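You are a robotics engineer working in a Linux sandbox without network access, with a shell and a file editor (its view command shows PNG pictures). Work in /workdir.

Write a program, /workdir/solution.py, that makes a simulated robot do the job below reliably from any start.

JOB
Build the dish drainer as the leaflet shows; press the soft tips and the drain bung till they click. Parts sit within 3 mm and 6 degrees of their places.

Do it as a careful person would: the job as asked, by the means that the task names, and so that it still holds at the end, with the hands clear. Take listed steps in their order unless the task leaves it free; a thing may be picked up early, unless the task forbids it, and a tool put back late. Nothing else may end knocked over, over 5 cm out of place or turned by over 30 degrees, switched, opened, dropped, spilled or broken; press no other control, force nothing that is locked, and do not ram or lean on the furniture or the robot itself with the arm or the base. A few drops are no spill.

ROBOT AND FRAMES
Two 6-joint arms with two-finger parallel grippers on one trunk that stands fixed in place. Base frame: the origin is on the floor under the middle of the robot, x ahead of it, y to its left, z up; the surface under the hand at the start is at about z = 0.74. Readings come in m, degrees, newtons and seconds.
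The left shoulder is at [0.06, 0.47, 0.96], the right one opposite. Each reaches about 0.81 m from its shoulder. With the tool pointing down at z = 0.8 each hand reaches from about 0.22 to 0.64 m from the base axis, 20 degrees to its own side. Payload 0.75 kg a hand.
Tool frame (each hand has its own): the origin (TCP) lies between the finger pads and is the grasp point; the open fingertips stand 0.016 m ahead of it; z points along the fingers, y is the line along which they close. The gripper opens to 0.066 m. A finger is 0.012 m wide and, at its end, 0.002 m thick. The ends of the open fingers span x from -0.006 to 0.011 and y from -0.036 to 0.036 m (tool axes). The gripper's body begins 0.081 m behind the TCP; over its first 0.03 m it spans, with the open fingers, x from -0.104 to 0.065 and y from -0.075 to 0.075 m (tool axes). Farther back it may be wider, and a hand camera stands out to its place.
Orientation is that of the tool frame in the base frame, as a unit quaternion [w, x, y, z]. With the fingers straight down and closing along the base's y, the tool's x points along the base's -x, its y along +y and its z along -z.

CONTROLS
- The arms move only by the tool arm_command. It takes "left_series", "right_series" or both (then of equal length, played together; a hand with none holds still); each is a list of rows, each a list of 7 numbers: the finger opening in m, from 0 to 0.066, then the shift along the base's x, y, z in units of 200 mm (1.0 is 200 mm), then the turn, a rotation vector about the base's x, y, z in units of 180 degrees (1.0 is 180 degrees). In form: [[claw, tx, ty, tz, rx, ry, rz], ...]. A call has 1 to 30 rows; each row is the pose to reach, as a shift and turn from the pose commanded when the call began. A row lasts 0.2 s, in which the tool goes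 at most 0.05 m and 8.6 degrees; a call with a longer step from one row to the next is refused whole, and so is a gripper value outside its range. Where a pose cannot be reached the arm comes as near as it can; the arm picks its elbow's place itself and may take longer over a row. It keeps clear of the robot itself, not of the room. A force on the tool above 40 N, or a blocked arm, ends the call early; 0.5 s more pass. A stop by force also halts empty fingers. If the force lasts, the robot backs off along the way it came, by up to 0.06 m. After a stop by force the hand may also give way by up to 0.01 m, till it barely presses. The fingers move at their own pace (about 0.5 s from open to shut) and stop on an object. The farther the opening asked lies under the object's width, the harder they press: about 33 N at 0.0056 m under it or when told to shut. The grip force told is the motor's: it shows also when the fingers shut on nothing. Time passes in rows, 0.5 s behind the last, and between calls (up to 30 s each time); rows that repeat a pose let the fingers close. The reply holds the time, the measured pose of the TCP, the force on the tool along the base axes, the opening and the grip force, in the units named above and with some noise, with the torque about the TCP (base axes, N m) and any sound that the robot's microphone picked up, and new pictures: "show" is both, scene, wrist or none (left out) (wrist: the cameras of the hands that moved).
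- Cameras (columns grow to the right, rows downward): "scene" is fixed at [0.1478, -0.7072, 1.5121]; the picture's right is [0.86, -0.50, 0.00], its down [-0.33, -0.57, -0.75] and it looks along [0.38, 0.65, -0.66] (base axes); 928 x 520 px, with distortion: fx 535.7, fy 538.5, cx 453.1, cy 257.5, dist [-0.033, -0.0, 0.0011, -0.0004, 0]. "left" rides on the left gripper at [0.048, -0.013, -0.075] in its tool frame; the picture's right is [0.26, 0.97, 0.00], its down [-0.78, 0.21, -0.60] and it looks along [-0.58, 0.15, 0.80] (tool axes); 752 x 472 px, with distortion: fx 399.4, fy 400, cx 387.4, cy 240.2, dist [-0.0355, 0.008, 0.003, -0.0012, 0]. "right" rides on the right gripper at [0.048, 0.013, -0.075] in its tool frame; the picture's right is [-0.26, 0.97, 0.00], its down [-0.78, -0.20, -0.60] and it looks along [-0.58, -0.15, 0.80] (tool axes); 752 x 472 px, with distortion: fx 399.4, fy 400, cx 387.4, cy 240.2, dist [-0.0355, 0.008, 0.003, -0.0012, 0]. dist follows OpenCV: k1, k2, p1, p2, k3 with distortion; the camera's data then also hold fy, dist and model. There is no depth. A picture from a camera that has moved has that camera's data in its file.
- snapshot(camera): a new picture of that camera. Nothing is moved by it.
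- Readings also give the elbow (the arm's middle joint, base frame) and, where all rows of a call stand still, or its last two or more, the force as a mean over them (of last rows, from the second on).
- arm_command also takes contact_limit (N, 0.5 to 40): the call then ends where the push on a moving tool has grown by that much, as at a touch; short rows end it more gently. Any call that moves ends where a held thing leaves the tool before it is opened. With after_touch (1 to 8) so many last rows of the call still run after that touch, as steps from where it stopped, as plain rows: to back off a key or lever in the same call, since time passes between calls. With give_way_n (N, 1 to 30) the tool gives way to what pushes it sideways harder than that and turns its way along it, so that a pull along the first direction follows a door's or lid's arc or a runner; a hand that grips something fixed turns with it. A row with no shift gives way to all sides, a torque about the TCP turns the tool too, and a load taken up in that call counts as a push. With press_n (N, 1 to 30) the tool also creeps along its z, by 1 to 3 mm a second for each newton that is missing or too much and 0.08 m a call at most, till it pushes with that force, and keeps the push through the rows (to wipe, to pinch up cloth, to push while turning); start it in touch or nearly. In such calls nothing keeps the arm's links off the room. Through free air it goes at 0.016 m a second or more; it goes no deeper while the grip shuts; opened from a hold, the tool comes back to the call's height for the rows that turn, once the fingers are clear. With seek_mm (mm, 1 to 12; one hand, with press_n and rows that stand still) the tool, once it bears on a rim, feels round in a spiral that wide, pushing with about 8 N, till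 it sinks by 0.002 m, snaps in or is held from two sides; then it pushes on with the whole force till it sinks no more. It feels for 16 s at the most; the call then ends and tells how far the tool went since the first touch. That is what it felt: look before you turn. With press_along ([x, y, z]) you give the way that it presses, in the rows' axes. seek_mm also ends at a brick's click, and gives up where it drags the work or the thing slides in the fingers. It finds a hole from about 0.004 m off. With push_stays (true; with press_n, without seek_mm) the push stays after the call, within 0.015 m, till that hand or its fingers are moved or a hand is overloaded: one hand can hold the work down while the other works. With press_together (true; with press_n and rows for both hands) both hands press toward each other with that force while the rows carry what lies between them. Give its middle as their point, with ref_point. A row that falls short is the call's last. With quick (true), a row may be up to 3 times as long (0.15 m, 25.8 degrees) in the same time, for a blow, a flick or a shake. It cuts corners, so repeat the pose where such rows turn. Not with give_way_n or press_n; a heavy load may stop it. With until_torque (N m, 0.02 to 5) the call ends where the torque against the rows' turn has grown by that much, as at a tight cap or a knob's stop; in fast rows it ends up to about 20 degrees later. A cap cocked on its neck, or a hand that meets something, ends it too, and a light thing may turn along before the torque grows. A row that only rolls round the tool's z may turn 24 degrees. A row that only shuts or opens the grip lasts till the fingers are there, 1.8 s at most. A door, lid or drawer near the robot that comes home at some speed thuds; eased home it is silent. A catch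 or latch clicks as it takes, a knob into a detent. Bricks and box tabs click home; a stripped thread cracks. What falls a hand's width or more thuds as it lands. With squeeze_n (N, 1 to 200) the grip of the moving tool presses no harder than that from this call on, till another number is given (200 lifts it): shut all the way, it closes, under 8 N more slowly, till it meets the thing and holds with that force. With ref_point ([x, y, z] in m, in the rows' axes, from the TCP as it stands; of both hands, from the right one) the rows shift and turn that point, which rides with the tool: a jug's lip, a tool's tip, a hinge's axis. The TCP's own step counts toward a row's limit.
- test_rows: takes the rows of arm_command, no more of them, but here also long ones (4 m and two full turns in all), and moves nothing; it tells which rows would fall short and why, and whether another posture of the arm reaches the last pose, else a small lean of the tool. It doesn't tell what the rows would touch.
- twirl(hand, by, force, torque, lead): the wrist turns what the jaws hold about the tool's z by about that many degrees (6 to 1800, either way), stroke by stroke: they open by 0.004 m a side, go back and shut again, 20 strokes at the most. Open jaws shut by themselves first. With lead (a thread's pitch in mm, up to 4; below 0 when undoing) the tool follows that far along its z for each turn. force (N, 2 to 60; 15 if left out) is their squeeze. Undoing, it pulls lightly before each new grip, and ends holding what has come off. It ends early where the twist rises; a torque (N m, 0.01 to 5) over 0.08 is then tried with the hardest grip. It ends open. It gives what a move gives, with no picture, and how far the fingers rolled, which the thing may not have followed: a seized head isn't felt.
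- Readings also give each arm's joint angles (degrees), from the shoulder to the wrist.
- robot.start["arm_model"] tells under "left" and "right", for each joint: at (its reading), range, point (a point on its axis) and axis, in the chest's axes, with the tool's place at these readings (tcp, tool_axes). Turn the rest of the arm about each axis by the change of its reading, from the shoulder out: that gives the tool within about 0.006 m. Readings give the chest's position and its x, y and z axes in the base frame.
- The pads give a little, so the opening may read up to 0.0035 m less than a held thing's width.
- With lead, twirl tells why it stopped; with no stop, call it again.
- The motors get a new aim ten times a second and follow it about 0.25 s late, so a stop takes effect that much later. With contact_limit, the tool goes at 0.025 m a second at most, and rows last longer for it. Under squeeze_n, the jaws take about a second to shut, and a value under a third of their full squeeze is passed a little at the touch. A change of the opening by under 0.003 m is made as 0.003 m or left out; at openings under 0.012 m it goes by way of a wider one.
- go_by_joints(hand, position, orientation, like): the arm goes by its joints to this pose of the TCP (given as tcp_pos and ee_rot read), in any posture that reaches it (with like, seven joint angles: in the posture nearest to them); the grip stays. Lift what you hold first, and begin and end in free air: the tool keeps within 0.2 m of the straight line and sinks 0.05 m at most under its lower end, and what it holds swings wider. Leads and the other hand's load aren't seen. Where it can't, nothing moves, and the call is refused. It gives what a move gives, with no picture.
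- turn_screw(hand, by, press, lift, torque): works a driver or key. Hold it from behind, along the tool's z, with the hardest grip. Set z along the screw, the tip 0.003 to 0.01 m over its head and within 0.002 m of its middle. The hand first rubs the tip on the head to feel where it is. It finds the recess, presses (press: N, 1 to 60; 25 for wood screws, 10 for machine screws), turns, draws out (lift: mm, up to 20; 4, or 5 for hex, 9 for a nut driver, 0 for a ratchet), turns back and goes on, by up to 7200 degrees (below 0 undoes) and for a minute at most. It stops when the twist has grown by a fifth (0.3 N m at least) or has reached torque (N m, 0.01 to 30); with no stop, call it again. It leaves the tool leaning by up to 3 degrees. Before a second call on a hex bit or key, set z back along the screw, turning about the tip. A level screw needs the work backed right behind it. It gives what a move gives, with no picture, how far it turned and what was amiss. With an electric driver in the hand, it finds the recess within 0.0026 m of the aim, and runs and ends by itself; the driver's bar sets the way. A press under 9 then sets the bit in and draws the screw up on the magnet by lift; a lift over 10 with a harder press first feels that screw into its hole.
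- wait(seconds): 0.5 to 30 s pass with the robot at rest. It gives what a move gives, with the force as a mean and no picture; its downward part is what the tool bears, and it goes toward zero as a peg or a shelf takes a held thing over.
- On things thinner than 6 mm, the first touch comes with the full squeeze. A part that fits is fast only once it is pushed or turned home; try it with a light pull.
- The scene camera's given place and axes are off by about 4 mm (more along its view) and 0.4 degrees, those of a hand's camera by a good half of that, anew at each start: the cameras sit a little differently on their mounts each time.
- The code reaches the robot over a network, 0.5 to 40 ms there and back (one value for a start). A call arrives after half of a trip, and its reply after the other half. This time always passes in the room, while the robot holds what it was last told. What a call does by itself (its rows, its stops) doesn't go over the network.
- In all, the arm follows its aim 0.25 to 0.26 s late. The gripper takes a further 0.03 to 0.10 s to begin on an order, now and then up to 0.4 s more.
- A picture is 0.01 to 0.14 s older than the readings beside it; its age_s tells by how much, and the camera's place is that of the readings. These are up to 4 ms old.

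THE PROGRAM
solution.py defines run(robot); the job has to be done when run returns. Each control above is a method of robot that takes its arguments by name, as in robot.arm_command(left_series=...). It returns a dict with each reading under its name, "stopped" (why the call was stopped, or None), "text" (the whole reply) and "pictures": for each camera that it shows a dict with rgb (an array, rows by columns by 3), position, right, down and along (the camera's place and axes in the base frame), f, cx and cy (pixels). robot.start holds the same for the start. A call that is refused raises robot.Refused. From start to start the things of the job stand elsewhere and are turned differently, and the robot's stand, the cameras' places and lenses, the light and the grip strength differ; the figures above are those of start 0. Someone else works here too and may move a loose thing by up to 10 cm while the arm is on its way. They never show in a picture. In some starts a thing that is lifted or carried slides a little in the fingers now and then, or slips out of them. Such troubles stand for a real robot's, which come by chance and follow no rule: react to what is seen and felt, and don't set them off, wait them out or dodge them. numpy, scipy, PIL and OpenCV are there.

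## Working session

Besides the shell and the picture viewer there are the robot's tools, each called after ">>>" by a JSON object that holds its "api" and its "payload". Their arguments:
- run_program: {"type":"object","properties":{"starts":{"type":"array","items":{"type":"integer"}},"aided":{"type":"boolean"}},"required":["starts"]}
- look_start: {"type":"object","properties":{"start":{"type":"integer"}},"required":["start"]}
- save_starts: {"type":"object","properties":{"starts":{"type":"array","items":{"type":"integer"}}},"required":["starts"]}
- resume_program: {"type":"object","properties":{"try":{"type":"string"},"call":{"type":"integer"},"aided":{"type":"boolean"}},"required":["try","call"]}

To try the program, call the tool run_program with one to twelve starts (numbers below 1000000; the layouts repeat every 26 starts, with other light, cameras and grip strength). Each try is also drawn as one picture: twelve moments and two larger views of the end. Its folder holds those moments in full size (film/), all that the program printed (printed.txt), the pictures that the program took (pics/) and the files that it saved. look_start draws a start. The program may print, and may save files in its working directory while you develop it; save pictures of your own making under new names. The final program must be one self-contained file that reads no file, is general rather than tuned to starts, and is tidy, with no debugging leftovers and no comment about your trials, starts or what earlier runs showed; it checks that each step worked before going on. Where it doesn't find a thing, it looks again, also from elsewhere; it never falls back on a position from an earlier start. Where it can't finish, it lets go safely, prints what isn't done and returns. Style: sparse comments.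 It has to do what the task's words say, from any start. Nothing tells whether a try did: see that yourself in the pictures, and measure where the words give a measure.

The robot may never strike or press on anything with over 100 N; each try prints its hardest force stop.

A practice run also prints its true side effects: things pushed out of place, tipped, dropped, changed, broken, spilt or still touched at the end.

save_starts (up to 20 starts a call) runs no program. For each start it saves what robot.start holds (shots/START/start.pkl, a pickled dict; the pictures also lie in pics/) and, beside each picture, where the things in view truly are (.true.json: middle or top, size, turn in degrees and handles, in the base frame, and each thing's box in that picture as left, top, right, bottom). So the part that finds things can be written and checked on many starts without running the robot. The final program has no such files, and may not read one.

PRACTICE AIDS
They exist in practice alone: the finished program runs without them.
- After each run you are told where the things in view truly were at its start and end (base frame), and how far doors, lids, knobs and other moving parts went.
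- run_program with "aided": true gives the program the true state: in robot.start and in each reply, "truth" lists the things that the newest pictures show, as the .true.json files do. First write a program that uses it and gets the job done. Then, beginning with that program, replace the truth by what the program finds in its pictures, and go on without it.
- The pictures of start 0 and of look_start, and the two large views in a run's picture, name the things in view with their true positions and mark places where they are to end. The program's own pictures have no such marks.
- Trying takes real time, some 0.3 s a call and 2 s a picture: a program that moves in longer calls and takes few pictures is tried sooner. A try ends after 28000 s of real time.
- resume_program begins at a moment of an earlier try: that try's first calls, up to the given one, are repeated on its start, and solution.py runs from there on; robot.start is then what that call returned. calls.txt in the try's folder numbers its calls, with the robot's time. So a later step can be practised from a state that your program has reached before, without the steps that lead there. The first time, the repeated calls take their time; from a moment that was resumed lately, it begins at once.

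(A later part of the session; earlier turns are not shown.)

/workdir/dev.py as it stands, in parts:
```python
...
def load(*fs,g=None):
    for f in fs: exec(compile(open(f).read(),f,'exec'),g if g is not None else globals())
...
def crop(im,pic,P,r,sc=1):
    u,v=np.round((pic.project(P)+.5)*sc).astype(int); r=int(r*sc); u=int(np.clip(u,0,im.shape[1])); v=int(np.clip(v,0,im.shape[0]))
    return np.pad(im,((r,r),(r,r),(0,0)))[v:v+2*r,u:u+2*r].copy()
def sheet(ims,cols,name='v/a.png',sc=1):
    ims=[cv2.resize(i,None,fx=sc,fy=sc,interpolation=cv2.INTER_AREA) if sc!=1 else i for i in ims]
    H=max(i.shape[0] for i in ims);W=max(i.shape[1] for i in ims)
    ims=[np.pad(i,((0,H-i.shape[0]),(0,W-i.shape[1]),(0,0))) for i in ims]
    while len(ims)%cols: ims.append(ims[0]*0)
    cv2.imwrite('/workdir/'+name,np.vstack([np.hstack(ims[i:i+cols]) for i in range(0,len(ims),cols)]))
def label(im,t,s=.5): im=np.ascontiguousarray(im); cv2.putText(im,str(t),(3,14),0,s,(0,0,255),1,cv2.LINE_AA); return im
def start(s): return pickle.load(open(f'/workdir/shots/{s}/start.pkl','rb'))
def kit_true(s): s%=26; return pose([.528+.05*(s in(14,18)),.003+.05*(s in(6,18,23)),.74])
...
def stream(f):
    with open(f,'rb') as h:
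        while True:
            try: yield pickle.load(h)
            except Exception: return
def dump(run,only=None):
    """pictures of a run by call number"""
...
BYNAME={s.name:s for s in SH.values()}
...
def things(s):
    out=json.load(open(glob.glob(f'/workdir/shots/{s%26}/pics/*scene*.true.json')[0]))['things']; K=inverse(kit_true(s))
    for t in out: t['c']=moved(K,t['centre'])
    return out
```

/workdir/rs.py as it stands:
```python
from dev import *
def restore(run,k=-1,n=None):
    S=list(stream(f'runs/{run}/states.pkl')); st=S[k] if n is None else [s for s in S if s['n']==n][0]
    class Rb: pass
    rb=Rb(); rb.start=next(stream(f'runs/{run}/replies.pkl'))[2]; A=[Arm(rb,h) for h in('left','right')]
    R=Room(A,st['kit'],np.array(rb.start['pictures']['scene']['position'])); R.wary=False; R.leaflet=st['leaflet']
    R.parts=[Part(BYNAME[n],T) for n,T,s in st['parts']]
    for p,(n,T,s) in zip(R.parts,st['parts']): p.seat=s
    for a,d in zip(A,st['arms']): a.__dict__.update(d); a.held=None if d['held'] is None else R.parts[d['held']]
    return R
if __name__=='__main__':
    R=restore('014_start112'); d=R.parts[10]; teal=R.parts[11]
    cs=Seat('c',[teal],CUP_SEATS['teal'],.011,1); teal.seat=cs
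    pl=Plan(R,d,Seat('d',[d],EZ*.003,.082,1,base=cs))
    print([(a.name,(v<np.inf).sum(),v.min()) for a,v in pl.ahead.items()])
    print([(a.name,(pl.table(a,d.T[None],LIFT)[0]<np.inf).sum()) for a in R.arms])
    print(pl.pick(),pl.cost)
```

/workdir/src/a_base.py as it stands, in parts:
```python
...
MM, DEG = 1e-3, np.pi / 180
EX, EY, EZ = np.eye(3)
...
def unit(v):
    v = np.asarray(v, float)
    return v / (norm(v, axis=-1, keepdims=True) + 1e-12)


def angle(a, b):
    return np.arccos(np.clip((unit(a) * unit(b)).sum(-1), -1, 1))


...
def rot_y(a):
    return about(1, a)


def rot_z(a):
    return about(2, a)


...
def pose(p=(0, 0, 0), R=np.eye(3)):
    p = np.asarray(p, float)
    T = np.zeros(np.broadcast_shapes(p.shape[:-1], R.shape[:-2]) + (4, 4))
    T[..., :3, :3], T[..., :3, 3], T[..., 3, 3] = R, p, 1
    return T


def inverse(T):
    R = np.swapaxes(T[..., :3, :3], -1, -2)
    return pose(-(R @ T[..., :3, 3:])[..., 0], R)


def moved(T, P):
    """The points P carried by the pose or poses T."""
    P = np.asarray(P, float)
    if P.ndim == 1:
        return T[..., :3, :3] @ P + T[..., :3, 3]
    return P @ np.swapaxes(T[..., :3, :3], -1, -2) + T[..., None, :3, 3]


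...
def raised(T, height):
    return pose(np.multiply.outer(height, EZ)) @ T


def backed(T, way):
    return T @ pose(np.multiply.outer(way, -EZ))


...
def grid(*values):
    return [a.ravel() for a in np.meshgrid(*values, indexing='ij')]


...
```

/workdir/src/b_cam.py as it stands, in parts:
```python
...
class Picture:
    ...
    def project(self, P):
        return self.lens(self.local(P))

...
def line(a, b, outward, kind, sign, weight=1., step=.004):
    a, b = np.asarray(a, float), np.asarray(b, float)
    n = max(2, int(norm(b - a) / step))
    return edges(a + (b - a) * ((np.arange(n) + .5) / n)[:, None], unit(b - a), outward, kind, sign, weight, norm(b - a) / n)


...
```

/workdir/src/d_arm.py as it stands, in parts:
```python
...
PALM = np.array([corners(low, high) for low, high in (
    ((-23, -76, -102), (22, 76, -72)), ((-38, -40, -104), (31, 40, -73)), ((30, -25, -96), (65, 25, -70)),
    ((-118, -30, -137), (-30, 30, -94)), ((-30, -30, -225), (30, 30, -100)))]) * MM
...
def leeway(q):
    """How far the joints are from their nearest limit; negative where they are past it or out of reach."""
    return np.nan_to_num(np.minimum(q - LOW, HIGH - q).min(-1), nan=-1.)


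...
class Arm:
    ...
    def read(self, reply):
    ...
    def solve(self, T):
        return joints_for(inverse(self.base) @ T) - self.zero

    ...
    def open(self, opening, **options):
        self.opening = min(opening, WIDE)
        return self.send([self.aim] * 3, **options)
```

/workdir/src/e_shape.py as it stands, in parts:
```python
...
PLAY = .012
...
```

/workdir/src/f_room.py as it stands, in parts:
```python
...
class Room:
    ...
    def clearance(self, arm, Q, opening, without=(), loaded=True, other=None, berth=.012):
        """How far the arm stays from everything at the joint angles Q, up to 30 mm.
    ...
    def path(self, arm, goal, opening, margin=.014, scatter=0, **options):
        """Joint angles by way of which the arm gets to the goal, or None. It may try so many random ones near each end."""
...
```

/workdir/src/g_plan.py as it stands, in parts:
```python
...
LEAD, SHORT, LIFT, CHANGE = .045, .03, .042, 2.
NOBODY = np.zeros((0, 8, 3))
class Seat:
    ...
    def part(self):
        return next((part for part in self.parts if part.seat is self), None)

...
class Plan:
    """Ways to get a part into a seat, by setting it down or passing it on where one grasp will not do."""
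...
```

```bash
cd /workdir && sed -n 176,315p src/e_shape.py; cat tplan.py | head -60
```

```text
class Cup(Shape):
    """The teal cup has ribs on the walls at +x and -x, which take the divider."""
    lays, core, HALF, HEIGHT, CORNER, WALL, SLOTS = 2, .02, .026, .085, .006, .0025, np.arange(2, 7) * .01

    def __init__(self, ribbed):
        self.ribbed, self.layer = ribbed, (TEAL, -1) if ribbed else (ANY, 0)
        self.name, self.tint = ('teal cup', (TEAL, .4)) if ribbed else ('white cup', (BUSY, .15))
        self.rim, self.out = rounded(np.full(2, self.HALF), self.CORNER, 0, .005)
        solid = [balls(self.rim - self.out * .0015 + EZ * (self.HEIGHT - .0015), .002), balls((self.rim - self.out * .003)[::2] + EZ * .003, .004),
                 balls(np.c_[tuple(grid((-.017, 0, .017), (-.017, 0, .017), np.linspace(.01, .068, 5)))], .0095)]
        solid += [chain([c + EZ * .005, c + EZ * .08], .0045, .007) for c in corners((-.0213, -.0213, 0), (.0213, .0213, 0))[::2]]
        hull = np.c_[tuple(grid(np.linspace(-.026, .026, 4), np.linspace(-.026, .026, 4), (0, self.HEIGHT)))]
        super().__init__((0, 0, 42.5), np.vstack(solid), hull, 2 if ribbed else 4, [np.eye(3), rot_y(np.pi / 2), rot_y(np.pi)])
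        for closing in (EY, EX)[:1 + ribbed]:
            for lean in (0, 20, 35, 45, 55, 65, 80, 90, 110, 130, 160, 180):
                for height, cost in ((72, 0), (58, .2)) if lean < 100 else ((20, 0), (40, .2)):
                    self.add_grasp((0, 0, height), axes(EZ, closing) @ leaning(lean), closing, 6, 52, cost)
        self.pinches, self.flats = np.vstack([SIDES * .012 + EZ * z for z in (.05, .074, .022)]), SIDES

    def edges(self, eye):
        along, out = np.cross(EZ, self.out), []
        seen = ((eye - self.rim) * self.out).sum(1) > 0
        for z, up in ((.0005, -1), (self.HEIGHT, 1)):
            E = edges(self.rim + EZ * z, along, unit(self.out + EZ * up), *self.layer, .55 + .15 * up, .004)
            out.append(E[seen != ((eye[2] - z) * up > 0)])
        for c in corners(np.r_[[self.CORNER - self.HALF] * 2, 0], np.r_[[self.HALF - self.CORNER] * 2, 0])[::2]:
            E = rod(c + np.outer(np.linspace(.004, .081, 16), EZ), EZ, self.CORNER, eye, *self.layer, .7, .005)
            out.append(E[(E[:, 6:8] * c[:2] >= 0).all(1)])
        if unit(eye - EZ * self.HEIGHT)[2] > .2:
            out.append(edges(self.rim - self.out * self.WALL + EZ * self.HEIGHT, along, self.out, GREY, 1, .7, .004)[seen])
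        u, z, s = grid(np.linspace(-.013, .013, 6), self.SLOTS, (-1, 1))
        ends, level = grid((-1, 1), self.SLOTS)
        layer = TEAL if self.ribbed else GREY
        for o in SIDES:
            if unit(eye - o * self.HALF - EZ * .04) @ o > .25:
                t = np.cross(EZ, o)
                out.append(edges(o * self.HALF + np.outer(u, t) + np.outer(z + s * .002, EZ), t, np.outer(s, EZ), layer, 1, 1, .005))
                out.append(edges(o * self.HALF + np.outer(ends * .0165, t) + np.outer(level, EZ), EZ, np.outer(ends, t), layer, 1, 1, .003))
        return np.vstack(out)

    def ribs(self, pics, T):
        """Above 0 where the walls at x look more ribbed than those at y; 0 where that cannot be seen."""
        u, z = grid(np.linspace(-.009, .009, 25), np.linspace(.068, .08, 7))
        rough = [[], []]
        for pic in pics:
            for k, o in enumerate(SIDES):
                P = o * .021 + np.outer(u, np.cross(EZ, o)) + np.outer(z, EZ)
                sight = moved(inverse(T), pic.eye) - P
                at_rim = P + sight * ((self.HEIGHT - z) / np.maximum(sight[:, 2], 1e-6))[:, None]
                if (np.abs(at_rim[:, :2]) < .0235).all() and unit(sight[0]) @ o < -.15 and pic.shows(moved(T, P)).all():
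                    profile = pic.sample(pic.layer(GREY), pic.project(moved(T, P))).reshape(25, 7).mean(1)
                    rough[k % 2].append(np.std(profile - np.polyval(np.polyfit(u[::7], profile, 2), u[::7])))
        note('  ribs', rough)  #D
        return np.log(np.mean(rough[0] or RIBBED) / np.mean(rough[1] or RIBBED))


class Divider(Shape):
    name, tint, core = 'divider', (ORANGE, .55), .015
    OUTLINE = np.array([(22, 0), (22, 80), (13.5, 80), (13.5, 102), (-13.5, 102), (-13.5, 80), (-22, 80), (-22, 0), (22, 0)]) * MM

    def __init__(self):
        self.rim = np.insert(self.OUTLINE, 1, 0, axis=1)
        inner = np.c_[tuple(grid(np.linspace(-.015, .015, 7), [0], np.linspace(.008, .073, 12)))]
        tab = np.c_[tuple(grid((-.006, 0, .006), [0], (.08, .087, .094)))]
        solid = np.vstack([chain(self.rim * [.95, 1, .98] + EZ * .001, .002, .004), balls(inner, .0025), balls(tab, .0025)])
        super().__init__((0, 0, 48), solid, np.vstack([self.rim + EY * .0015, self.rim - EY * .0015]), 2, [rot_x(np.pi / 2)])
        for lean in (0, 20, 35, 45, 55, 65, 80, 90, 105, 120):
            for point, cost in (((0, 0, 95), 0), ((-4, 0, 62), .2), ((-8, 0, 45), .2), ((-8, 0, 25), .5)):
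                self.add_grasp(point, leaning(lean), EY, 9, 3, cost)
        for side, lean, height in zip(*grid((1, -1), (-40, -20, 0, 20, 40), (20, 60))):
            self.add_grasp((0, 0, height), rot_x(lean * DEG) @ EY * side, EX, 16 + abs(lean) / 10, 44, 3)

    def edges(self, eye):
        out = []
        for a, b in zip(self.rim, self.rim[1:]):
            o = unit(np.cross(b - a, -EY))
            face = EY * np.sign(eye[1]) * (-1 if (eye - a) @ o > 0 else 1)
            out.append(line(a + (b - a) * .03 + face * .0015, b - (b - a) * .03 + face * .0015, o + face, ORANGE, -1, step=.003))
        return np.vstack(out)


class Leaflet:
    """The leaning card. Its origin is the middle of its lower edge."""
    LEAN = 29.6 * DEG
    FACE = pose((0, 0, .002), axes([-np.cos(LEAN), 0, np.sin(LEAN)], [np.sin(LEAN), 0, np.cos(LEAN)]))
    DARK = [[(79.6, 11), (187, 11), (187, 80), (79.6, 80)], [(-192, 213), (-102, 188.6), (-75, 226), (-166, 248.6)]]
    CARD = [(-210, .5), (210, .5), (210, 301), (-210, 301)]

    def __init__(self):
        out = []
        for outline, look in [(self.CARD, (ANY, 0, .6))] + [(outline, (GREY, 1, 1.5)) for outline in self.DARK]:
            P = np.c_[outline + outline[:1], np.zeros(5)] * MM
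            out += [line(a + (b - a) * .06, b - (b - a) * .06, unit(np.cross(b - a, EZ)), *look, step=.008) for a, b in zip(P, P[1:])]
        out[0][:, 9:11] = GREY, -1
        self.printed = placed(np.vstack(out), self.FACE)
        self.solid = moved(self.FACE, corners((-.212, -.01, -.06), (.212, .303, .002)))

    def edges(self, eye):
        return self.printed


def search(pics, shape, poses, shifts, keep, resting=True, count=70):
    """The best of these poses, each tried with all the shifts (and set down on the ground if resting)."""
    found = []
    for T in poses:
        D = shifts.copy()
        if resting:
            hull = moved(T, shape.hull)
            hull = hull[np.argsort(hull[:, 2])[:12], None] + D
            D[:, 2] += (ground(hull) - hull[..., 2]).max(0)
        score, mean = np.zeros(len(D)), D.mean(0)
        for pic in pics:
            at = pose(mean) @ T
            E = placed(shape.edges(moved(inverse(at), pic.eye)), at)
            _, n, w = in_picture(pic, E)
            pick = thinned(w, count)
            if len(pick) < 4:
                continue
            E, n = E[pick], n[pick].astype(np.float32)
            X = (pic.local(E[:, :3])[:, None] + (D - mean) @ pic.T[:3, :3]).astype(np.float32)
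            uv = pic.lens(X)
            seen = pic.open_at(uv, X[..., 2])
            for kind in np.unique(E[:, 9]):
                own = E[:, 9] == kind
                dot = (pic.sample(slopes(pic, int(kind)), uv[own]) * n[own, None]).sum(2)
                dot = np.maximum(np.where(E[own, 10:11] == 0, np.abs(dot), dot * E[own, 10:11]), 0)
                score += ((dot * dot * dot - np.where(E[own, 10:11] == 0, .25, .15)) * seen[own]).sum(0) * w.sum() / len(pick)
        for _ in range(2):
            k = score.argmax()
            found.append((score[k], pose(D[k]) @ T))
            score[norm(D - D[k], axis=1) < .007] = -1e9
    return [T for _, T in sorted(found, key=lambda f: -f[0])[:keep]]


def find_leaflet(pics):
    card = Leaflet()
    x, y = grid(np.arange(-.05, .05, .005), np.arange(-.16, .16, .005))
    starts = search(pics, card, pose((.25, 0, 0), rot_z(np.arange(-14, 15, 2) * DEG)), np.c_[x, y, 0 * x], 3, False, 110)
    prior = spread([.02, .02, .003], np.array([.3, 1, 3]) * DEG)
    return max((Fit(pics, card.edges, T, prior) for T in starts), key=lambda f: f.support)
from dev import *
rng=np.random.default_rng(int(os.environ.get('SEED',0)))
def world(s):
    class Rb: pass
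    rb=Rb(); rb.start=start(s); A=[Arm(rb,h) for h in('left','right')]; K=kit_true(s)
    for a in A: a.place(K); a.q=a.park.copy(); a.width=WIDE
    R=Room(A,K,np.array(rb.start['pictures']['scene']['position'])); R.wary=False; lf=find_leaflet([Picture(rb.start['pictures']['scene']).seen_from(K)]); R.leaflet=moved(lf.T,Leaflet().solid)
    P=dict(peg=[Part(SH['peg'],pose(h*[1,1,0]+EZ*BOARD)) for h in PEG_HOLDERS],hoop=[Part(SH['hoop'],pose((-.01,y,BOARD))) for y in HOOP_HOLDERS[::-2,1]],div=[Part(SH['div'],pose((.13,.29,BOARD)))],tip=[])
    for t in things(s):
        k={'soft':'tip','teal':'teal','whit':'white'}.get(t['name'][:4])
        if k:
            sh=SH[k]; R0=rot_z(rng.uniform(0,6.28))@rot_y(t['tilt']*DEG) if t['tilt']>30 else rot_z(t['yaw']*DEG+np.pi/2*rng.integers(2))
            P.setdefault(k,[]).append(Part(sh,sh.set_down(pose(t['c'],R0)@pose(-sh.middle))))
    ex=json.load(open('extra.json')).get(str(s),{}) if os.path.exists('extra.json') else {}
    b=ex.get('bung',[.137,.086]); P['bung']=[Part(SH['bung'],SH['bung'].set_down(pose([b[0],b[1],0],rot_z(b[2] if len(b)>2 else rng.uniform(0,6.28)))@SH['bung'].rests[0]))]
    while len(P['tip'])<4: P['tip'].append(Part(SH['tip'],pose((-.2,-.42+.03*len(P['tip']),0))))
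    R.parts=sum(P.values(),[]); return R,P
def desc(arm,H): 
    q=arm.solve(H); return '%s t%.0f a%.0f q%s'%(arm.name[0],np.degrees(np.arccos(-H[2,2])),np.degrees(np.arctan2(H[1,2],H[0,2])),np.round(q/DEG).astype(int).tolist())
def go(R,arm,H,op,log):
    q=arm.solve(H); p=R.path(arm,q,op)
    if p is None: log.append('NOPATH')
    elif len(p)>1: log.append('via%d'%(len(p)-1))
    arm.q=q
def do(R,part,seat,V):
    t=time.process_time(); log=[]; out=''
    for leg in range(6):
        holder=[a for a in R.arms if a.held]; pl=Plan(R,part,seat)
        if not holder:
            r=pl.pick()
            if r is None or pl.cost>11:
                f=pl.fetch(); tag='f'
                if f is None and r is None:
                    for o in sorted((p for p in R.parts if p is not part and not p.seat and p.shape.name not in('peg','hoop')),key=lambda p:norm(p.middle-part.middle))[:2]:
                        f=f or pl.fetch([o]); tag='f[-%s]'%o.shape.name
                        if f: break
                if f:
                    arm,G,w,T=f; log.append('fetch %.1f '%pl.cost+desc(arm,part.T@G)+' to '+desc(arm,T@G)); out+=tag+'%s%.0f_'%(arm.name[0].upper(),pl.cost); R.other(arm).q=R.other(arm).park
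                    if tag=='f': go(R,arm,backed(part.T@G,SHORT),min(w+PLAY,WIDE),log)
                    part.T=T; arm.q=arm.park; continue
            if r is None: out+='FAILPICK'; break
            arm,G,w=r; R.other(arm).q=R.other(arm).park; H=part.T@G; log.append('pick %.1f '%pl.cost+desc(arm,H)); go(R,arm,backed(H,LEAD),min(w+PLAY,WIDE),log); out+='%s%.0f'%(arm.name[0].upper(),pl.cost)
            arm.held,arm.grip,arm.grip_width,arm.width=part,inverse(G),w,w; arm.q=arm.solve(raised(H,LIFT)); continue
        arm=holder[0]; r=pl.onward(arm)
        if r is None: out+='FAILON'; arm.held=None; break
        if r[0]=='pass':
            q,G,w=r[1]; go(R,arm,arm.hand(q),arm.width,log); arm.carry(); tk=R.other(arm); log.append('pass '+desc(arm,arm.hand())+' > '+desc(tk,part.T@G))
            p=R.path(tk,tk.solve(backed(part.T@G,LEAD)),w+PLAY,berth=.003)
            if p is None: log.append('NOPATH')
            tk.q=tk.solve(part.T@G); tk.held,tk.grip,tk.grip_width,tk.width=part,inverse(G),w,w; arm.held=None; arm.q=arm.park; out+='>'; continue
        H=r[1]@inverse(arm.grip); log.append(r[0]+' %.1f '%pl.cost+desc(arm,H)); go(R,arm,raised(H,seat.depth+.02 if r[0]=='seat' else LIFT),arm.width,log)
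        arm.held=None; part.T=r[1]; arm.q=arm.solve(backed(H,LEAD))
        if r[0]=='seat': break
        out+='_'
    part.T=seat.T; part.seat=seat
    if V: print(' ',seat.name,'%.1fs'%(time.process_time()-t),' | '.join(log))
    return out+'!'*log.count('NOPATH')
def job(s,V):
    R,P=world(s); t=time.process_time(); o=[do(R,P['bung'][0],Seat('bung',[],DRAIN-EZ*.0059,.0059,1),V)]
    for p,k in zip(P['peg'],[1,2,0,3]): o.append(do(R,p,Seat('peg%d'%k,P['peg'],PEG_SOCKETS[k]*[1,1,0]+EZ*FLOOR,.0194,1),V))
```

View /workdir/runs/021_start125/film.png

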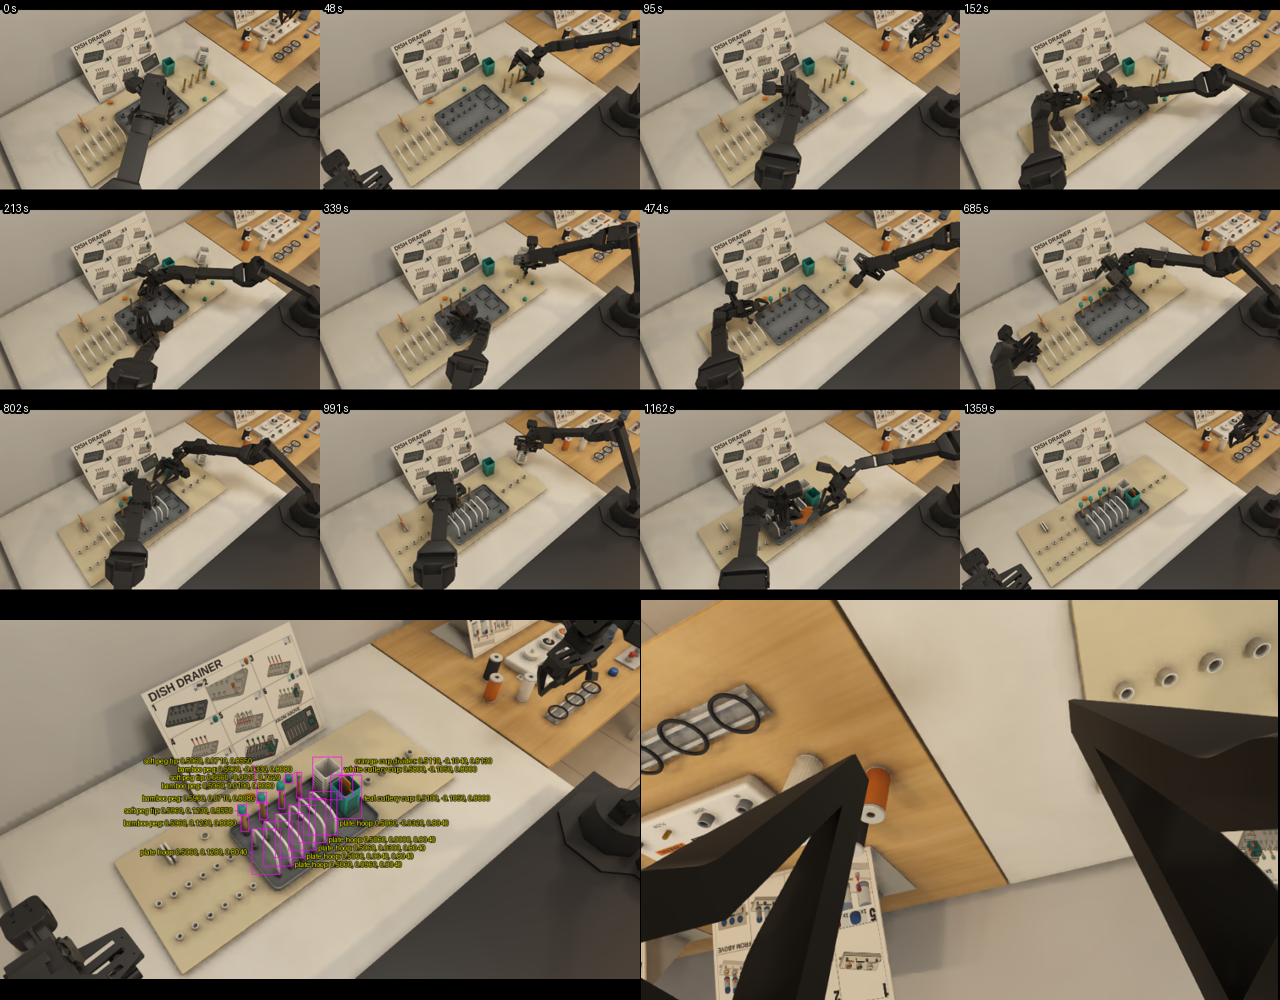

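```bash
cd /workdir && cat > t.py <<'E'
from rs import *
def stages(R,part,without=()):
    shape,T=part.shape,part.T; pl=Plan(R,part)
    bearing, tilt, roll = grid(np.arange(-100, 101, 5) * DEG, np.arange(5, 95, 4) * DEG, np.arange(0, 360, 7.5) * DEG)
    Rr = rot_z(bearing) @ rot_y(np.pi - tilt) @ rot_z(roll)
    closing = Rr[..., 1] @ T[:3, :3]
    skew = angle(closing[:, None], shape.flats).min(1) if len(shape.flats) else np.abs(Rr[:, 2, 1]) / 2
    widths = np.minimum(np.ceil(np.ptp(closing @ shape.hull.T, axis=1) / .004 - .2) * .004, .052)
    for pin in moved(T,shape.pinches)[:1 if shape.core<.01 else 12]:
      for depth,up in ((.0095,0),(.015,.003)):
        H=pose(pin+EZ*up-Rr[...,0]*.003-Rr[...,2]*depth,Rr)
        for arm in R.arms:
            Q=arm.solve(np.stack([H,backed(H,SHORT),raised(H,LIFT)])); lw=leeway(Q); ok=lw[0]>.5*DEG; ok2=(lw>.5*DEG).all(0)&(np.abs(Q[1:]-Q[0])<.7).all((0,2))
            if not ok.any(): continue
            i=np.nonzero(ok&(skew<30*DEG))[0][::3]
            c=R.clearance(arm,Q[0][i],float(np.median(widths[i]))+PLAY if shape.core<.01 else .064,[part,*without],False,NOBODY) if len(i) else np.zeros(0)
            print(pin*1e3,depth,arm.name,'reach',ok.sum(),ok2.sum(),(ok2&(skew<15*DEG)).sum(),'tilt',tilt[ok].min()/DEG,'clear',(c>0).sum(),(c>.0012).sum(),((c>.0012)&ok2[i]).sum(),((c>.0012)&ok2[i]&(skew[i]<15*DEG)).sum(), 'max %.1f'%(c.max(initial=-1)*1e3))
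            for j in np.argsort(-c)[:2]: 
                if c[j]>-.003: print('     ',bearing[i[j]]/DEG,tilt[i[j]]/DEG,roll[i[j]]/DEG,skew[i[j]]/DEG,Q[0][i[j]]/DEG,lw[:,i[j]]/DEG,c[j]*1e3)
if __name__=='__main__':
    R=restore('021_start125',n=33); print(R.leaflet*1e3,[a.base[:3,3] for a in R.arms],[a.zero/DEG for a in R.arms])
    stages(R,R.parts[16])
E
python3 t.py
```

```text
[[ 262.09  165.47  -34.91]
 [ 208.02  163.71   -4.62]
 [ 414.85  172.53  238.19]
 [ 360.78  170.78  268.48]
 [ 277.23 -258.26  -32.41]
 [ 223.16 -260.01   -2.12]
 [ 429.98 -251.19  240.69]
 [ 375.91 -252.94  270.98]] [array([-0.46,  0.47,  0.22]), array([-0.47, -0.47,  0.22])] [array([ 0.15,  0.53,  0.15,  1.02,  0.85, -1.03]), array([ 0.36,  0.36, -0.32, -0.53, -1.29,  1.44])]
[151.35  54.74  21.88] 0.015 left reach 163 3 1 tilt 49.0 clear 0 0 0 0 max -2.0
      -20.0 57.0 0.0 0.0 [-37.77  67.96  48.33  61.8   15.94 -71.15] [ 0.54 -0.06  2.47] -1.9725217550992966
      -20.0 57.0 352.5 3.1360408254161323 [-37.73  67.93  48.41  61.89  15.9  -78.73] [ 0.57 -0.1   2.42] -2.1127965301275253
```

```bash
cd /workdir && python3 - <<'E'
import pickle
s=pickle.load(open('shots/0/start.pkl','rb')); m=s['arm_model']
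for k,v in m['left'].items(): print(k,v)
print(m['right']['range'])
E
```

```text
at [50.0, 6.01, 0.0, 78.97, -0.04, 95.59, 49.98]
range [[-175.0, 175.0], [-104.0, 70.0], [0.0, 0.0], [2.0, 178.0], [-175.0, 175.0], [-105.0, 126.0], [-175.0, 175.0]]
point [[0.06, 0.47, -0.048], [0.06, 0.47, 0.0], [0.06, 0.47, 0.0], [0.1183, 0.4006, 0.2921], [0.2463, 0.248, 0.3096], [0.3104, 0.1717, 0.3184], [0.3097, 0.1725, 0.2137]]
axis [[0.0, 0.0, -1.0], [0.766, 0.6428, 0.0], [0.0, 0.0, 0.0], [0.766, 0.6428, 0.0], [-0.6403, 0.7631, -0.0876], [0.766, 0.6429, 0.0007], [0.0058, -0.0079, 1.0]]
slides [False, False, False, False, False, False, False]
tcp [0.3093, 0.1732, 0.1187]
tool_axes [[-1.0, -0.0006, 0.005], [-0.0006, 1.0, 0.0079], [-0.005, 0.0079, -1.0]]
[[-175.0, 175.0], [-104.0, 70.0], [0.0, 0.0], [2.0, 178.0], [-175.0, 175.0], [-105.0, 126.0], [-175.0, 175.0]]
```

```bash
cd /workdir && cat > t2.py <<'E'
from t import *
S=list(stream('runs/021_start122/states.pkl')); print([s['n'] for s in S])
R=restore('021_start122',2); print(R.leaflet[:2]*1e3,R.leaflet[4:6]*1e3,[a.base[:3,3] for a in R.arms], R.parts[11].T)
stages(R,R.parts[11])
q=[]
for f in glob.glob('runs/02*/replies.pkl'):
    for n,kw,r in stream(f):
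        for h in ('left','right'):
            if h+'_joint angles' in r: q.append(r[h+'_joint angles'])
q=np.array(q); print(q.min(0),q.max(0),np.abs(q).min(0), np.sort(q[:,1])[-30:])
E
python3 t2.py; for s in 128 129; do grep -vE "travel|  look|settle" runs/021_start$s/log.txt | grep -B3 -A7 "TROUBLE" | grep -E "TROUBLE|found|PICK|absent|NEXT" | cut -c1-150; grep -E "^2[0-9] .*found (teal|white)" runs/021_start$s/log.txt; done
```

```text
[23, 80, 82, 132, 176, 223, 257, 311, 368, 424, 455, 488, 518, 550, 580, 613, 645, 677, 677, 679, 679, 681, 681, 683, 683, 685, 685, 687, 687, 689, 689, 699, 699, 701, 701, 703, 703, 705, 705, 713, 713, 715, 715]
[[270.43 220.54 -35.47]
 [216.67 221.57  -4.61]] [[ 262.04 -203.38  -35.98]
 [ 208.28 -202.35   -5.12]] [array([-0.52,  0.42,  0.22]), array([-0.53, -0.52,  0.22])] [[ 0.16 -0.99  0.    0.15]
 [ 0.99  0.16 -0.   -0.17]
 [ 0.    0.    1.    0.01]
 [ 0.    0.    0.    1.  ]]
[ 135.39 -169.66   62.63] 0.0095 right reach 1101 849 0 tilt 49.0 clear 5 5 3 0 max 5.2
      25.0 53.0 22.5 26.646883548148615 [28.76 66.67 41.61 -9.25 20.82 32.49] [1.83 0.32 6.23] 5.229989206790924
      20.0 53.0 14.999999999999998 23.18433288691911 [ 30.2   67.33  40.25 -22.72  23.25  41.45] [1.17 3.29 5.57] 4.948528623580932
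[ 135.39 -169.66   62.63] 0.015 right reach 2041 1760 0 tilt 49.0 clear 12 7 6 0 max 3.6
      29.999999999999996 49.0 29.999999999999996 28.50446932540072 [27.34 66.57 38.28  4.69 28.02 23.  ] [1.93 7.54 5.82] 3.6066269040107723
      20.0 49.0 7.499999999999999 24.890511563049788 [ 30.15  67.4   36.56 -16.03  30.29  27.33] [1.1  9.98 4.96] 3.4653638958930966
[ 145.31 -183.43   62.55] 0.0095 right reach 731 538 0 tilt 53.0 clear 6 5 4 0 max 10.7
      25.0 53.0 22.5 26.646883548148615 [27.12 67.51 39.9  -5.   21.48 27.45] [0.99 0.57 5.39] 10.720299696922302
      20.0 53.0 37.5 29.321029192515443 [ 28.46  67.91  39.15 -18.8   23.13  59.18] [0.59 2.71 5.01] 8.629473066329956
[ 145.31 -183.43   62.55] 0.015 right reach 1697 1439 0 tilt 49.0 clear 13 13 12 0 max 8.9
      29.999999999999996 49.0 29.999999999999996 28.50446932540072 [25.71 67.71 35.98  7.17 29.33 19.78] [0.79 8.47 4.65] 8.92742178440094
      25.0 49.0 37.5 28.211493991434054 [27.03 67.5  36.44 -3.22 28.91 40.66] [1.   8.08 4.87] 8.113647019863128
[ 149.27 -159.79   86.59] 0.0095 right reach 251 84 0 tilt 57.0 clear 2 2 0 0 max 16.7
      20.0 60.99999999999999 0.0 29.235197239793052 [ 30.7   67.81  39.31 -37.68  17.3   40.87] [ 0.69 -1.86  5.1 ] 16.74071899652481
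      20.0 60.99999999999999 22.5 26.199104184052075 [ 30.6   67.71  39.55 -37.74  17.12  63.4 ] [ 0.79 -2.    5.2 ] 15.147695457935333
[ 149.27 -159.79   86.59] 0.015 right reach 1159 864 0 tilt 53.0 clear 11 11 8 0 max 14.0
      14.999999999999998 65.0 352.5 28.205001158699144 [ 32.58  66.15  44.26 -70.63  18.79  68.93] [2.35 3.63 5.3 ] 13.96303824186325
      14.999999999999998 60.99999999999999 352.5 28.605655906627526 [ 32.37  66.91  40.02 -49.64  21.91  47.97] [1.59 4.16 5.84] 12.90841600894928
[ 135.5  -169.71   86.63] 0.0095 right reach 2583 2309 16 tilt 49.0 clear 38 34 32 1 max 10.2
      29.999999999999996 49.0 22.5 28.98000912157075 [27.38 66.68 34.63  4.16 31.56 16.11] [ 1.82 10.6   5.04] 10.171847558021545
      45.0 53.0 345.0 29.0972805552663 [ 23.41  67.47  35.18  34.94  32.78 -60.35] [ 1.03 10.51  4.65] 9.839659696817398
[ 135.5  -169.71   86.63] 0.015 right reach 3339 3059 31 tilt 45.0 clear 57 46 45 2 max 12.2
      29.999999999999996 49.0 29.999999999999996 28.50446932540072 [27.33 64.23 38.3   4.39 30.34 23.34] [ 4.27 10.17  7.43] 12.175562000274658
      10.0 49.0 210.0 22.14076036783176 [  33.02   67.99   31.51  -28.73   39.37 -111.98] [ 0.51 10.36  3.46] 11.803263938426971
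[ 145.42 -183.48   86.55] 0.0095 right reach 2209 1922 16 tilt 49.0 clear 33 32 30 2 max 15.0
      25.0 49.0 37.5 28.211493991434054 [27.01 67.73 32.58 -2.78 32.53 40.15] [ 0.77 10.98  3.91] 14.98554847240448
      25.0 49.0 14.999999999999998 26.57374121379805 [27.11 67.89 32.18 -2.91 32.78 17.82] [ 0.61 10.9   3.71] 13.689989364147186
[ 145.42 -183.48   86.55] 0.015 right reach 2982 2736 28 tilt 45.0 clear 49 48 46 3 max 17.4
      29.999999999999996 49.0 37.5 29.803533329014982 [25.67 65.34 36.11  6.76 31.56 27.72] [ 3.16 11.04  6.23] 17.415754637122152
      45.0 53.0 330.0 28.76101775681694 [ 21.71  66.57  35.83  36.54  33.95 -77.66] [ 1.93 11.18  5.38] 16.59234068393707
[ 159.19 -173.56   86.51] 0.0095 right reach 7 0 0 tilt 60.99999999999999 clear 0 0 0 0 max -1000.0
[ 159.19 -173.56   86.51] 0.015 right reach 803 541 0 tilt 57.0 clear 11 11 8 0 max 18.0
      14.999999999999998 60.99999999999999 0.0 24.235220400038777 [ 30.69  67.34  39.15 -46.19  20.99  51.29] [1.16 2.77 5.41] 17.99246869087219
      20.0 57.0 14.999999999999998 24.21262226477828 [ 28.94  67.62  36.08 -21.31  22.8   38.87] [0.88 1.83 4.73] 17.276244378089903
[ 135.27 -169.6    34.63] 0.015 right reach 320 117 0 tilt 53.0 clear 0 0 0 0 max -1.6
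      25.0 53.0 22.5 26.646883548148615 [ 28.8   67.83  43.63 -11.22  17.71  34.57] [ 0.67 -2.66  5.59] -1.5720425635576252
[ -60.5  -28.9    0.    23.7 -151.6   15.  -163.9] [ 68.3  69.5   0.  142.3 158.1 108.3 161.9] [ 0.   0.1  0.  23.7  0.  15.   0. ] [68.4 68.5 68.5 68.5 68.5 68.5 68.7 68.7 68.7 68.7 68.7 68.7 68.8 68.8 69.  69.3 69.3 69.3 69.3 69.3 69.3 69.4 69.4 69.4 69.5 69.5 69.5 69.5 69.5 69.5]
77 178| PICK peg right 1.5 [ 47.57  39.07 100.99 -93.67  52.69 136.13] [-0.91  0.   -0.42] [-4.9   1.31 91.68]
77 178| TROUBLE the left arm finds no free way
79 182| PICK peg right 1.5 [ 47.57  39.07 100.99 -93.67  52.69 136.13] [-0.91  0.   -0.42] [-4.9   1.31 91.68]
79 182| TROUBLE the left arm finds no free way
81 185| PICK peg right 1.5 [ 47.57  39.07 100.99 -93.67  52.69 136.13] [-0.91  0.   -0.42] [-4.9   1.31 91.68]
93 220| NEXT seat 1.1
262 491| PICK tip right 1.6 [ 30.83  46.7   87.93 -63.    49.1  119.21] [-0.71  0.   -0.71] [-3.75  3.75 21.05]
265 500|   absent? teal cup 0.13 23.4
265 500| TROUBLE the teal cup is not where it was
272 518| found teal cup (array([  16.13, -470.86,   42.7 ]), array([0.  , 0.03, 1.  ]))
274 525| PICK tip right 1.6 [ 30.76  46.68  87.63 -62.22  49.22 118.51] [-0.71  0.   -0.71] [-3.75  3.75 21.05]
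23 67| found teal cup (array([  70.01, -429.22,   47.72]), array([ 0.06, -0.3 ,  0.95]))
23 67| found white cup (array([ 141.51, -315.15,   54.83]), array([-0.  ,  0.01,  1.  ]))
130 260| PICK peg right 4.5 [ 21.76  27.88  95.43 -10.58  40.37  30.  ] [-0.34  0.   -0.94] [ 0.42  0.   93.6 ]
132 264|   absent? white cup 0.15 92.4
132 264| TROUBLE the white cup is not where it was
139 283| found white cup (array([ 141.25, -344.25,   55.37]), array([ 0.  , -0.01,  1.  ]))
141 290| PICK peg right 4.5 [ 21.69  27.98  95.29 -10.43  40.31  29.86] [-0.34  0.   -0.94] [ 0.42  0.   93.6 ]
23 67| found teal cup (array([ 165.11, -156.85,   55.09]), array([0.01, 0.03, 1.  ]))
23 67| found white cup (array([  78.88, -345.31,   52.47]), array([-0.06,  0.1 ,  0.99]))
```

```bash
cd /workdir && cat > t3.py <<'E'
from dev import *
import re
def rad(K,c):
    p=moved(K,c); return min(np.hypot(p[0]-.06,p[1]-s*.47) for s in(1,-1)), p
for run in sorted(glob.glob('runs/01[2-9]_*')+glob.glob('runs/02*')):
    if not os.path.exists(run+'/dump.pkl'): continue
    D=list(stream(run+'/dump.pkl')); s=int(run.split('start')[1].split('_')[0]); K=kit_true(s); last={}
    RP=list(stream(run+'/replies.pkl'))
    for d in D:
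        for i,(name,T) in enumerate(d['parts']):
            if i<11: continue
            if i in d.get('held',{}).values(): last.pop(i,None); continue
            if T is None:
                if i in last: last[i]=(last[i][0],True,last[i][2])
                continue
            c=moved(T,BYNAME[name].middle)
            if i in last and last[i][1] and norm(c-last[i][0])>.02:
                (r0,p0),(r1,p1)=rad(K,last[i][0]),rad(K,c)
                print(run[5:],'t%.0f'%RP[last[i][2]][2].get('time',0),name,p0,p1,'d %.0f r %.3f>%.3f base %.3f>%.3f'%(norm(p1-p0)*1e3,r0,r1,norm(p0[:2]),norm(p1[:2])))
            last[i]=(c,False,d['n'])
out=[]
for s in range(26):
    for t in things(s):
        if t['name'][:4] in('soft','teal','whit'): r,p=rad(kit_true(s),t['c']); out.append((round(r,3),s,t['name'][:5],p,round(norm(p[:2]),3)))
for o in sorted(out,key=lambda o:-o[0])[:10]: print(o)
print(open('extra.json').read()[:900])
E
python3 t3.py
```

```text
018_start1 t77 bung [0.65 0.42 0.75] [0.71 0.44 0.75] d 69 r 0.588>0.651 base 0.770>0.837
020_start108 t80 bung [0.6  0.42 0.75] [0.54 0.48 0.75] d 82 r 0.542>0.482 base 0.732>0.723
020_start109 t577 tip [ 0.39 -0.39  0.75] [ 0.33 -0.39  0.75] d 58 r 0.336>0.281 base 0.550>0.509
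020_start110 t428 tip [ 0.45 -0.19  0.76] [ 0.47 -0.13  0.76] d 58 r 0.479>0.528 base 0.483>0.484
020_start111 t546 tip [ 0.34 -0.18  0.75] [ 0.36 -0.09  0.75] d 88 r 0.404>0.483 base 0.381>0.372
020_start115 t1120 white cup [ 0.71 -0.27  0.8 ] [ 0.72 -0.11  0.78] d 160 r 0.680>0.750 base 0.761>0.728
020_start115 t1256 white cup [0.31 0.   0.77] [0.26 0.02 0.77] d 51 r 0.530>0.495 base 0.311>0.263
020_start119 t498 tip [ 0.42 -0.28  0.76] [ 0.44 -0.37  0.76] d 86 r 0.407>0.394 base 0.509>0.574
020_start120 t654 tip [0.34 0.01 0.75] [ 0.26 -0.03  0.75] d 85 r 0.542>0.483 base 0.340>0.265
021_start125 t83 bung [0.7  0.13 0.76] [0.68 0.06 0.76] d 74 r 0.731>0.744 base 0.715>0.681
021_start128 t500 teal cup [ 0.6  -0.43  0.79] [ 0.54 -0.47  0.78] d 68 r 0.540>0.484 base 0.734>0.718
021_start129 t264 white cup [ 0.61 -0.34  0.79] [ 0.67 -0.34  0.8 ] d 62 r 0.562>0.623 base 0.697>0.751
(np.float64(0.752), 18, 'teal ', array([ 0.72, -0.12,  0.79]), np.float64(0.735))
(np.float64(0.744), 7, 'white', array([ 0.69, -0.07,  0.79]), np.float64(0.695))
(np.float64(0.738), 4, 'white', array([ 0.76, -0.25,  0.78]), np.float64(0.802))
(np.float64(0.737), 21, 'soft ', array([ 0.67, -0.05,  0.76]), np.float64(0.668))
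(np.float64(0.731), 12, 'teal ', array([ 0.69, -0.1 ,  0.79]), np.float64(0.701))
(np.float64(0.731), 15, 'teal ', array([ 0.68, -0.08,  0.79]), np.float64(0.68))
(np.float64(0.731), 18, 'white', array([ 0.76, -0.26,  0.79]), np.float64(0.803))
(np.float64(0.728), 23, 'soft ', array([0.68, 0.09, 0.76]), np.float64(0.688))
(np.float64(0.724), 19, 'teal ', array([ 0.76, -0.29,  0.78]), np.float64(0.814))
(np.float64(0.723), 14, 'white', array([ 0.75, -0.25,  0.79]), np.float64(0.788))
{"0": {"bung": [0.1373, 0.0858, -2.971534031997737]}, "1": {"bung": [0.1184, 0.4162, -2.8166875355246743]}, "2": {}, "3": {"bung": [-0.0894090889104536, 0.3577411430922294]}, "4": {}, "5": {"bung": [0.1419853197355228, 0.24788193443064085]}, "6": {"bung": [-0.07059454284160074, 0.40238485359328013]}, "7": {"bung": [0.1197, 0.3983, -2.3774678762164063]}, "8": {"bung": [-0.0868, 0.2915, 2.0701430484750265]}, "9": {"bung": [0.17315, 0.25446, -2.9500909351201745]}, "10": {"bung": [-0.1378, -0.0179, -0.1717601513282033]}, "11": {"bung": [-0.05246622993523641, 0.41938949717664065]}, "12": {"bung": [0.002838443468759072, 0.39615875248197013]}, "13": {"bung": [-0.13450924619691107, 0.1588334383556938]}, "14": {"bung": [0.15735, 0.2175, 2.753692695861861]}, "15": {"bung": [-0.0353, 0.395, 1.4204248987877621]}, "16": {"bung": [-0.09714821164280954, 0.22503399677948474]}, "17": {"bung": [0.18640877
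```

```bash
cd /workdir && cat > t3.py <<'E'
from dev import *
run='021_start123'; D=list(stream(f'runs/{run}/dump.pkl')); cand=[]
for d in D:
    if d['name']=='scene': continue
    o='left' if d['name']=='right' else 'right'; H=d['hands'][o]; c=moved(H,[.04,0,-.075]); L=moved(inverse(d['T']),c)
    if L[2]>.08 and abs(L[0]/L[2])<.6 and -.5<L[1]/L[2]<.1: cand.append((norm(L),d['n'],o,unit(moved(inverse(H),d['T'][:3,3])-[.04,0,-.075])))
cand.sort(key=lambda c:c[0]); pick=[]
for c in cand:
    if all(angle(c[3],p[3])>.45 or c[2]!=p[2] for p in pick): pick.append(c)
pick=pick[:8]; V=dump(run,[c[1] for c in pick]); ims=[]
for c in pick:
    p=V[c[1]]; H=p.hands[c[2]]; sc=2.; im=cv2.resize((255*(p.rgb[:,:,::-1]/255.)**.55).astype(np.uint8),None,fx=sc,fy=sc,interpolation=cv2.INTER_CUBIC)
    s=1 if c[2]=='left' else -1
    for S,col in ((PALM[2],(0,0,255)),(PALM[0],(0,200,0)),(PALM[1],(255,0,0))):
        uv=((p.project(moved(H,S))+.5)*sc).astype(int)
        for i in range(8):
            for b in(1,2,4):
                if not i&b: cv2.line(im,tuple(uv[i]),tuple(uv[i+b]),col,1,cv2.LINE_AA)
    ims.append(label(crop(im,p,moved(H,[.025,0,-.08]),105,sc),'%s %s'%(c[2],c[3])))
sheet(ims,4)
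E
python3 t3.py
```

```text
(no output)
```

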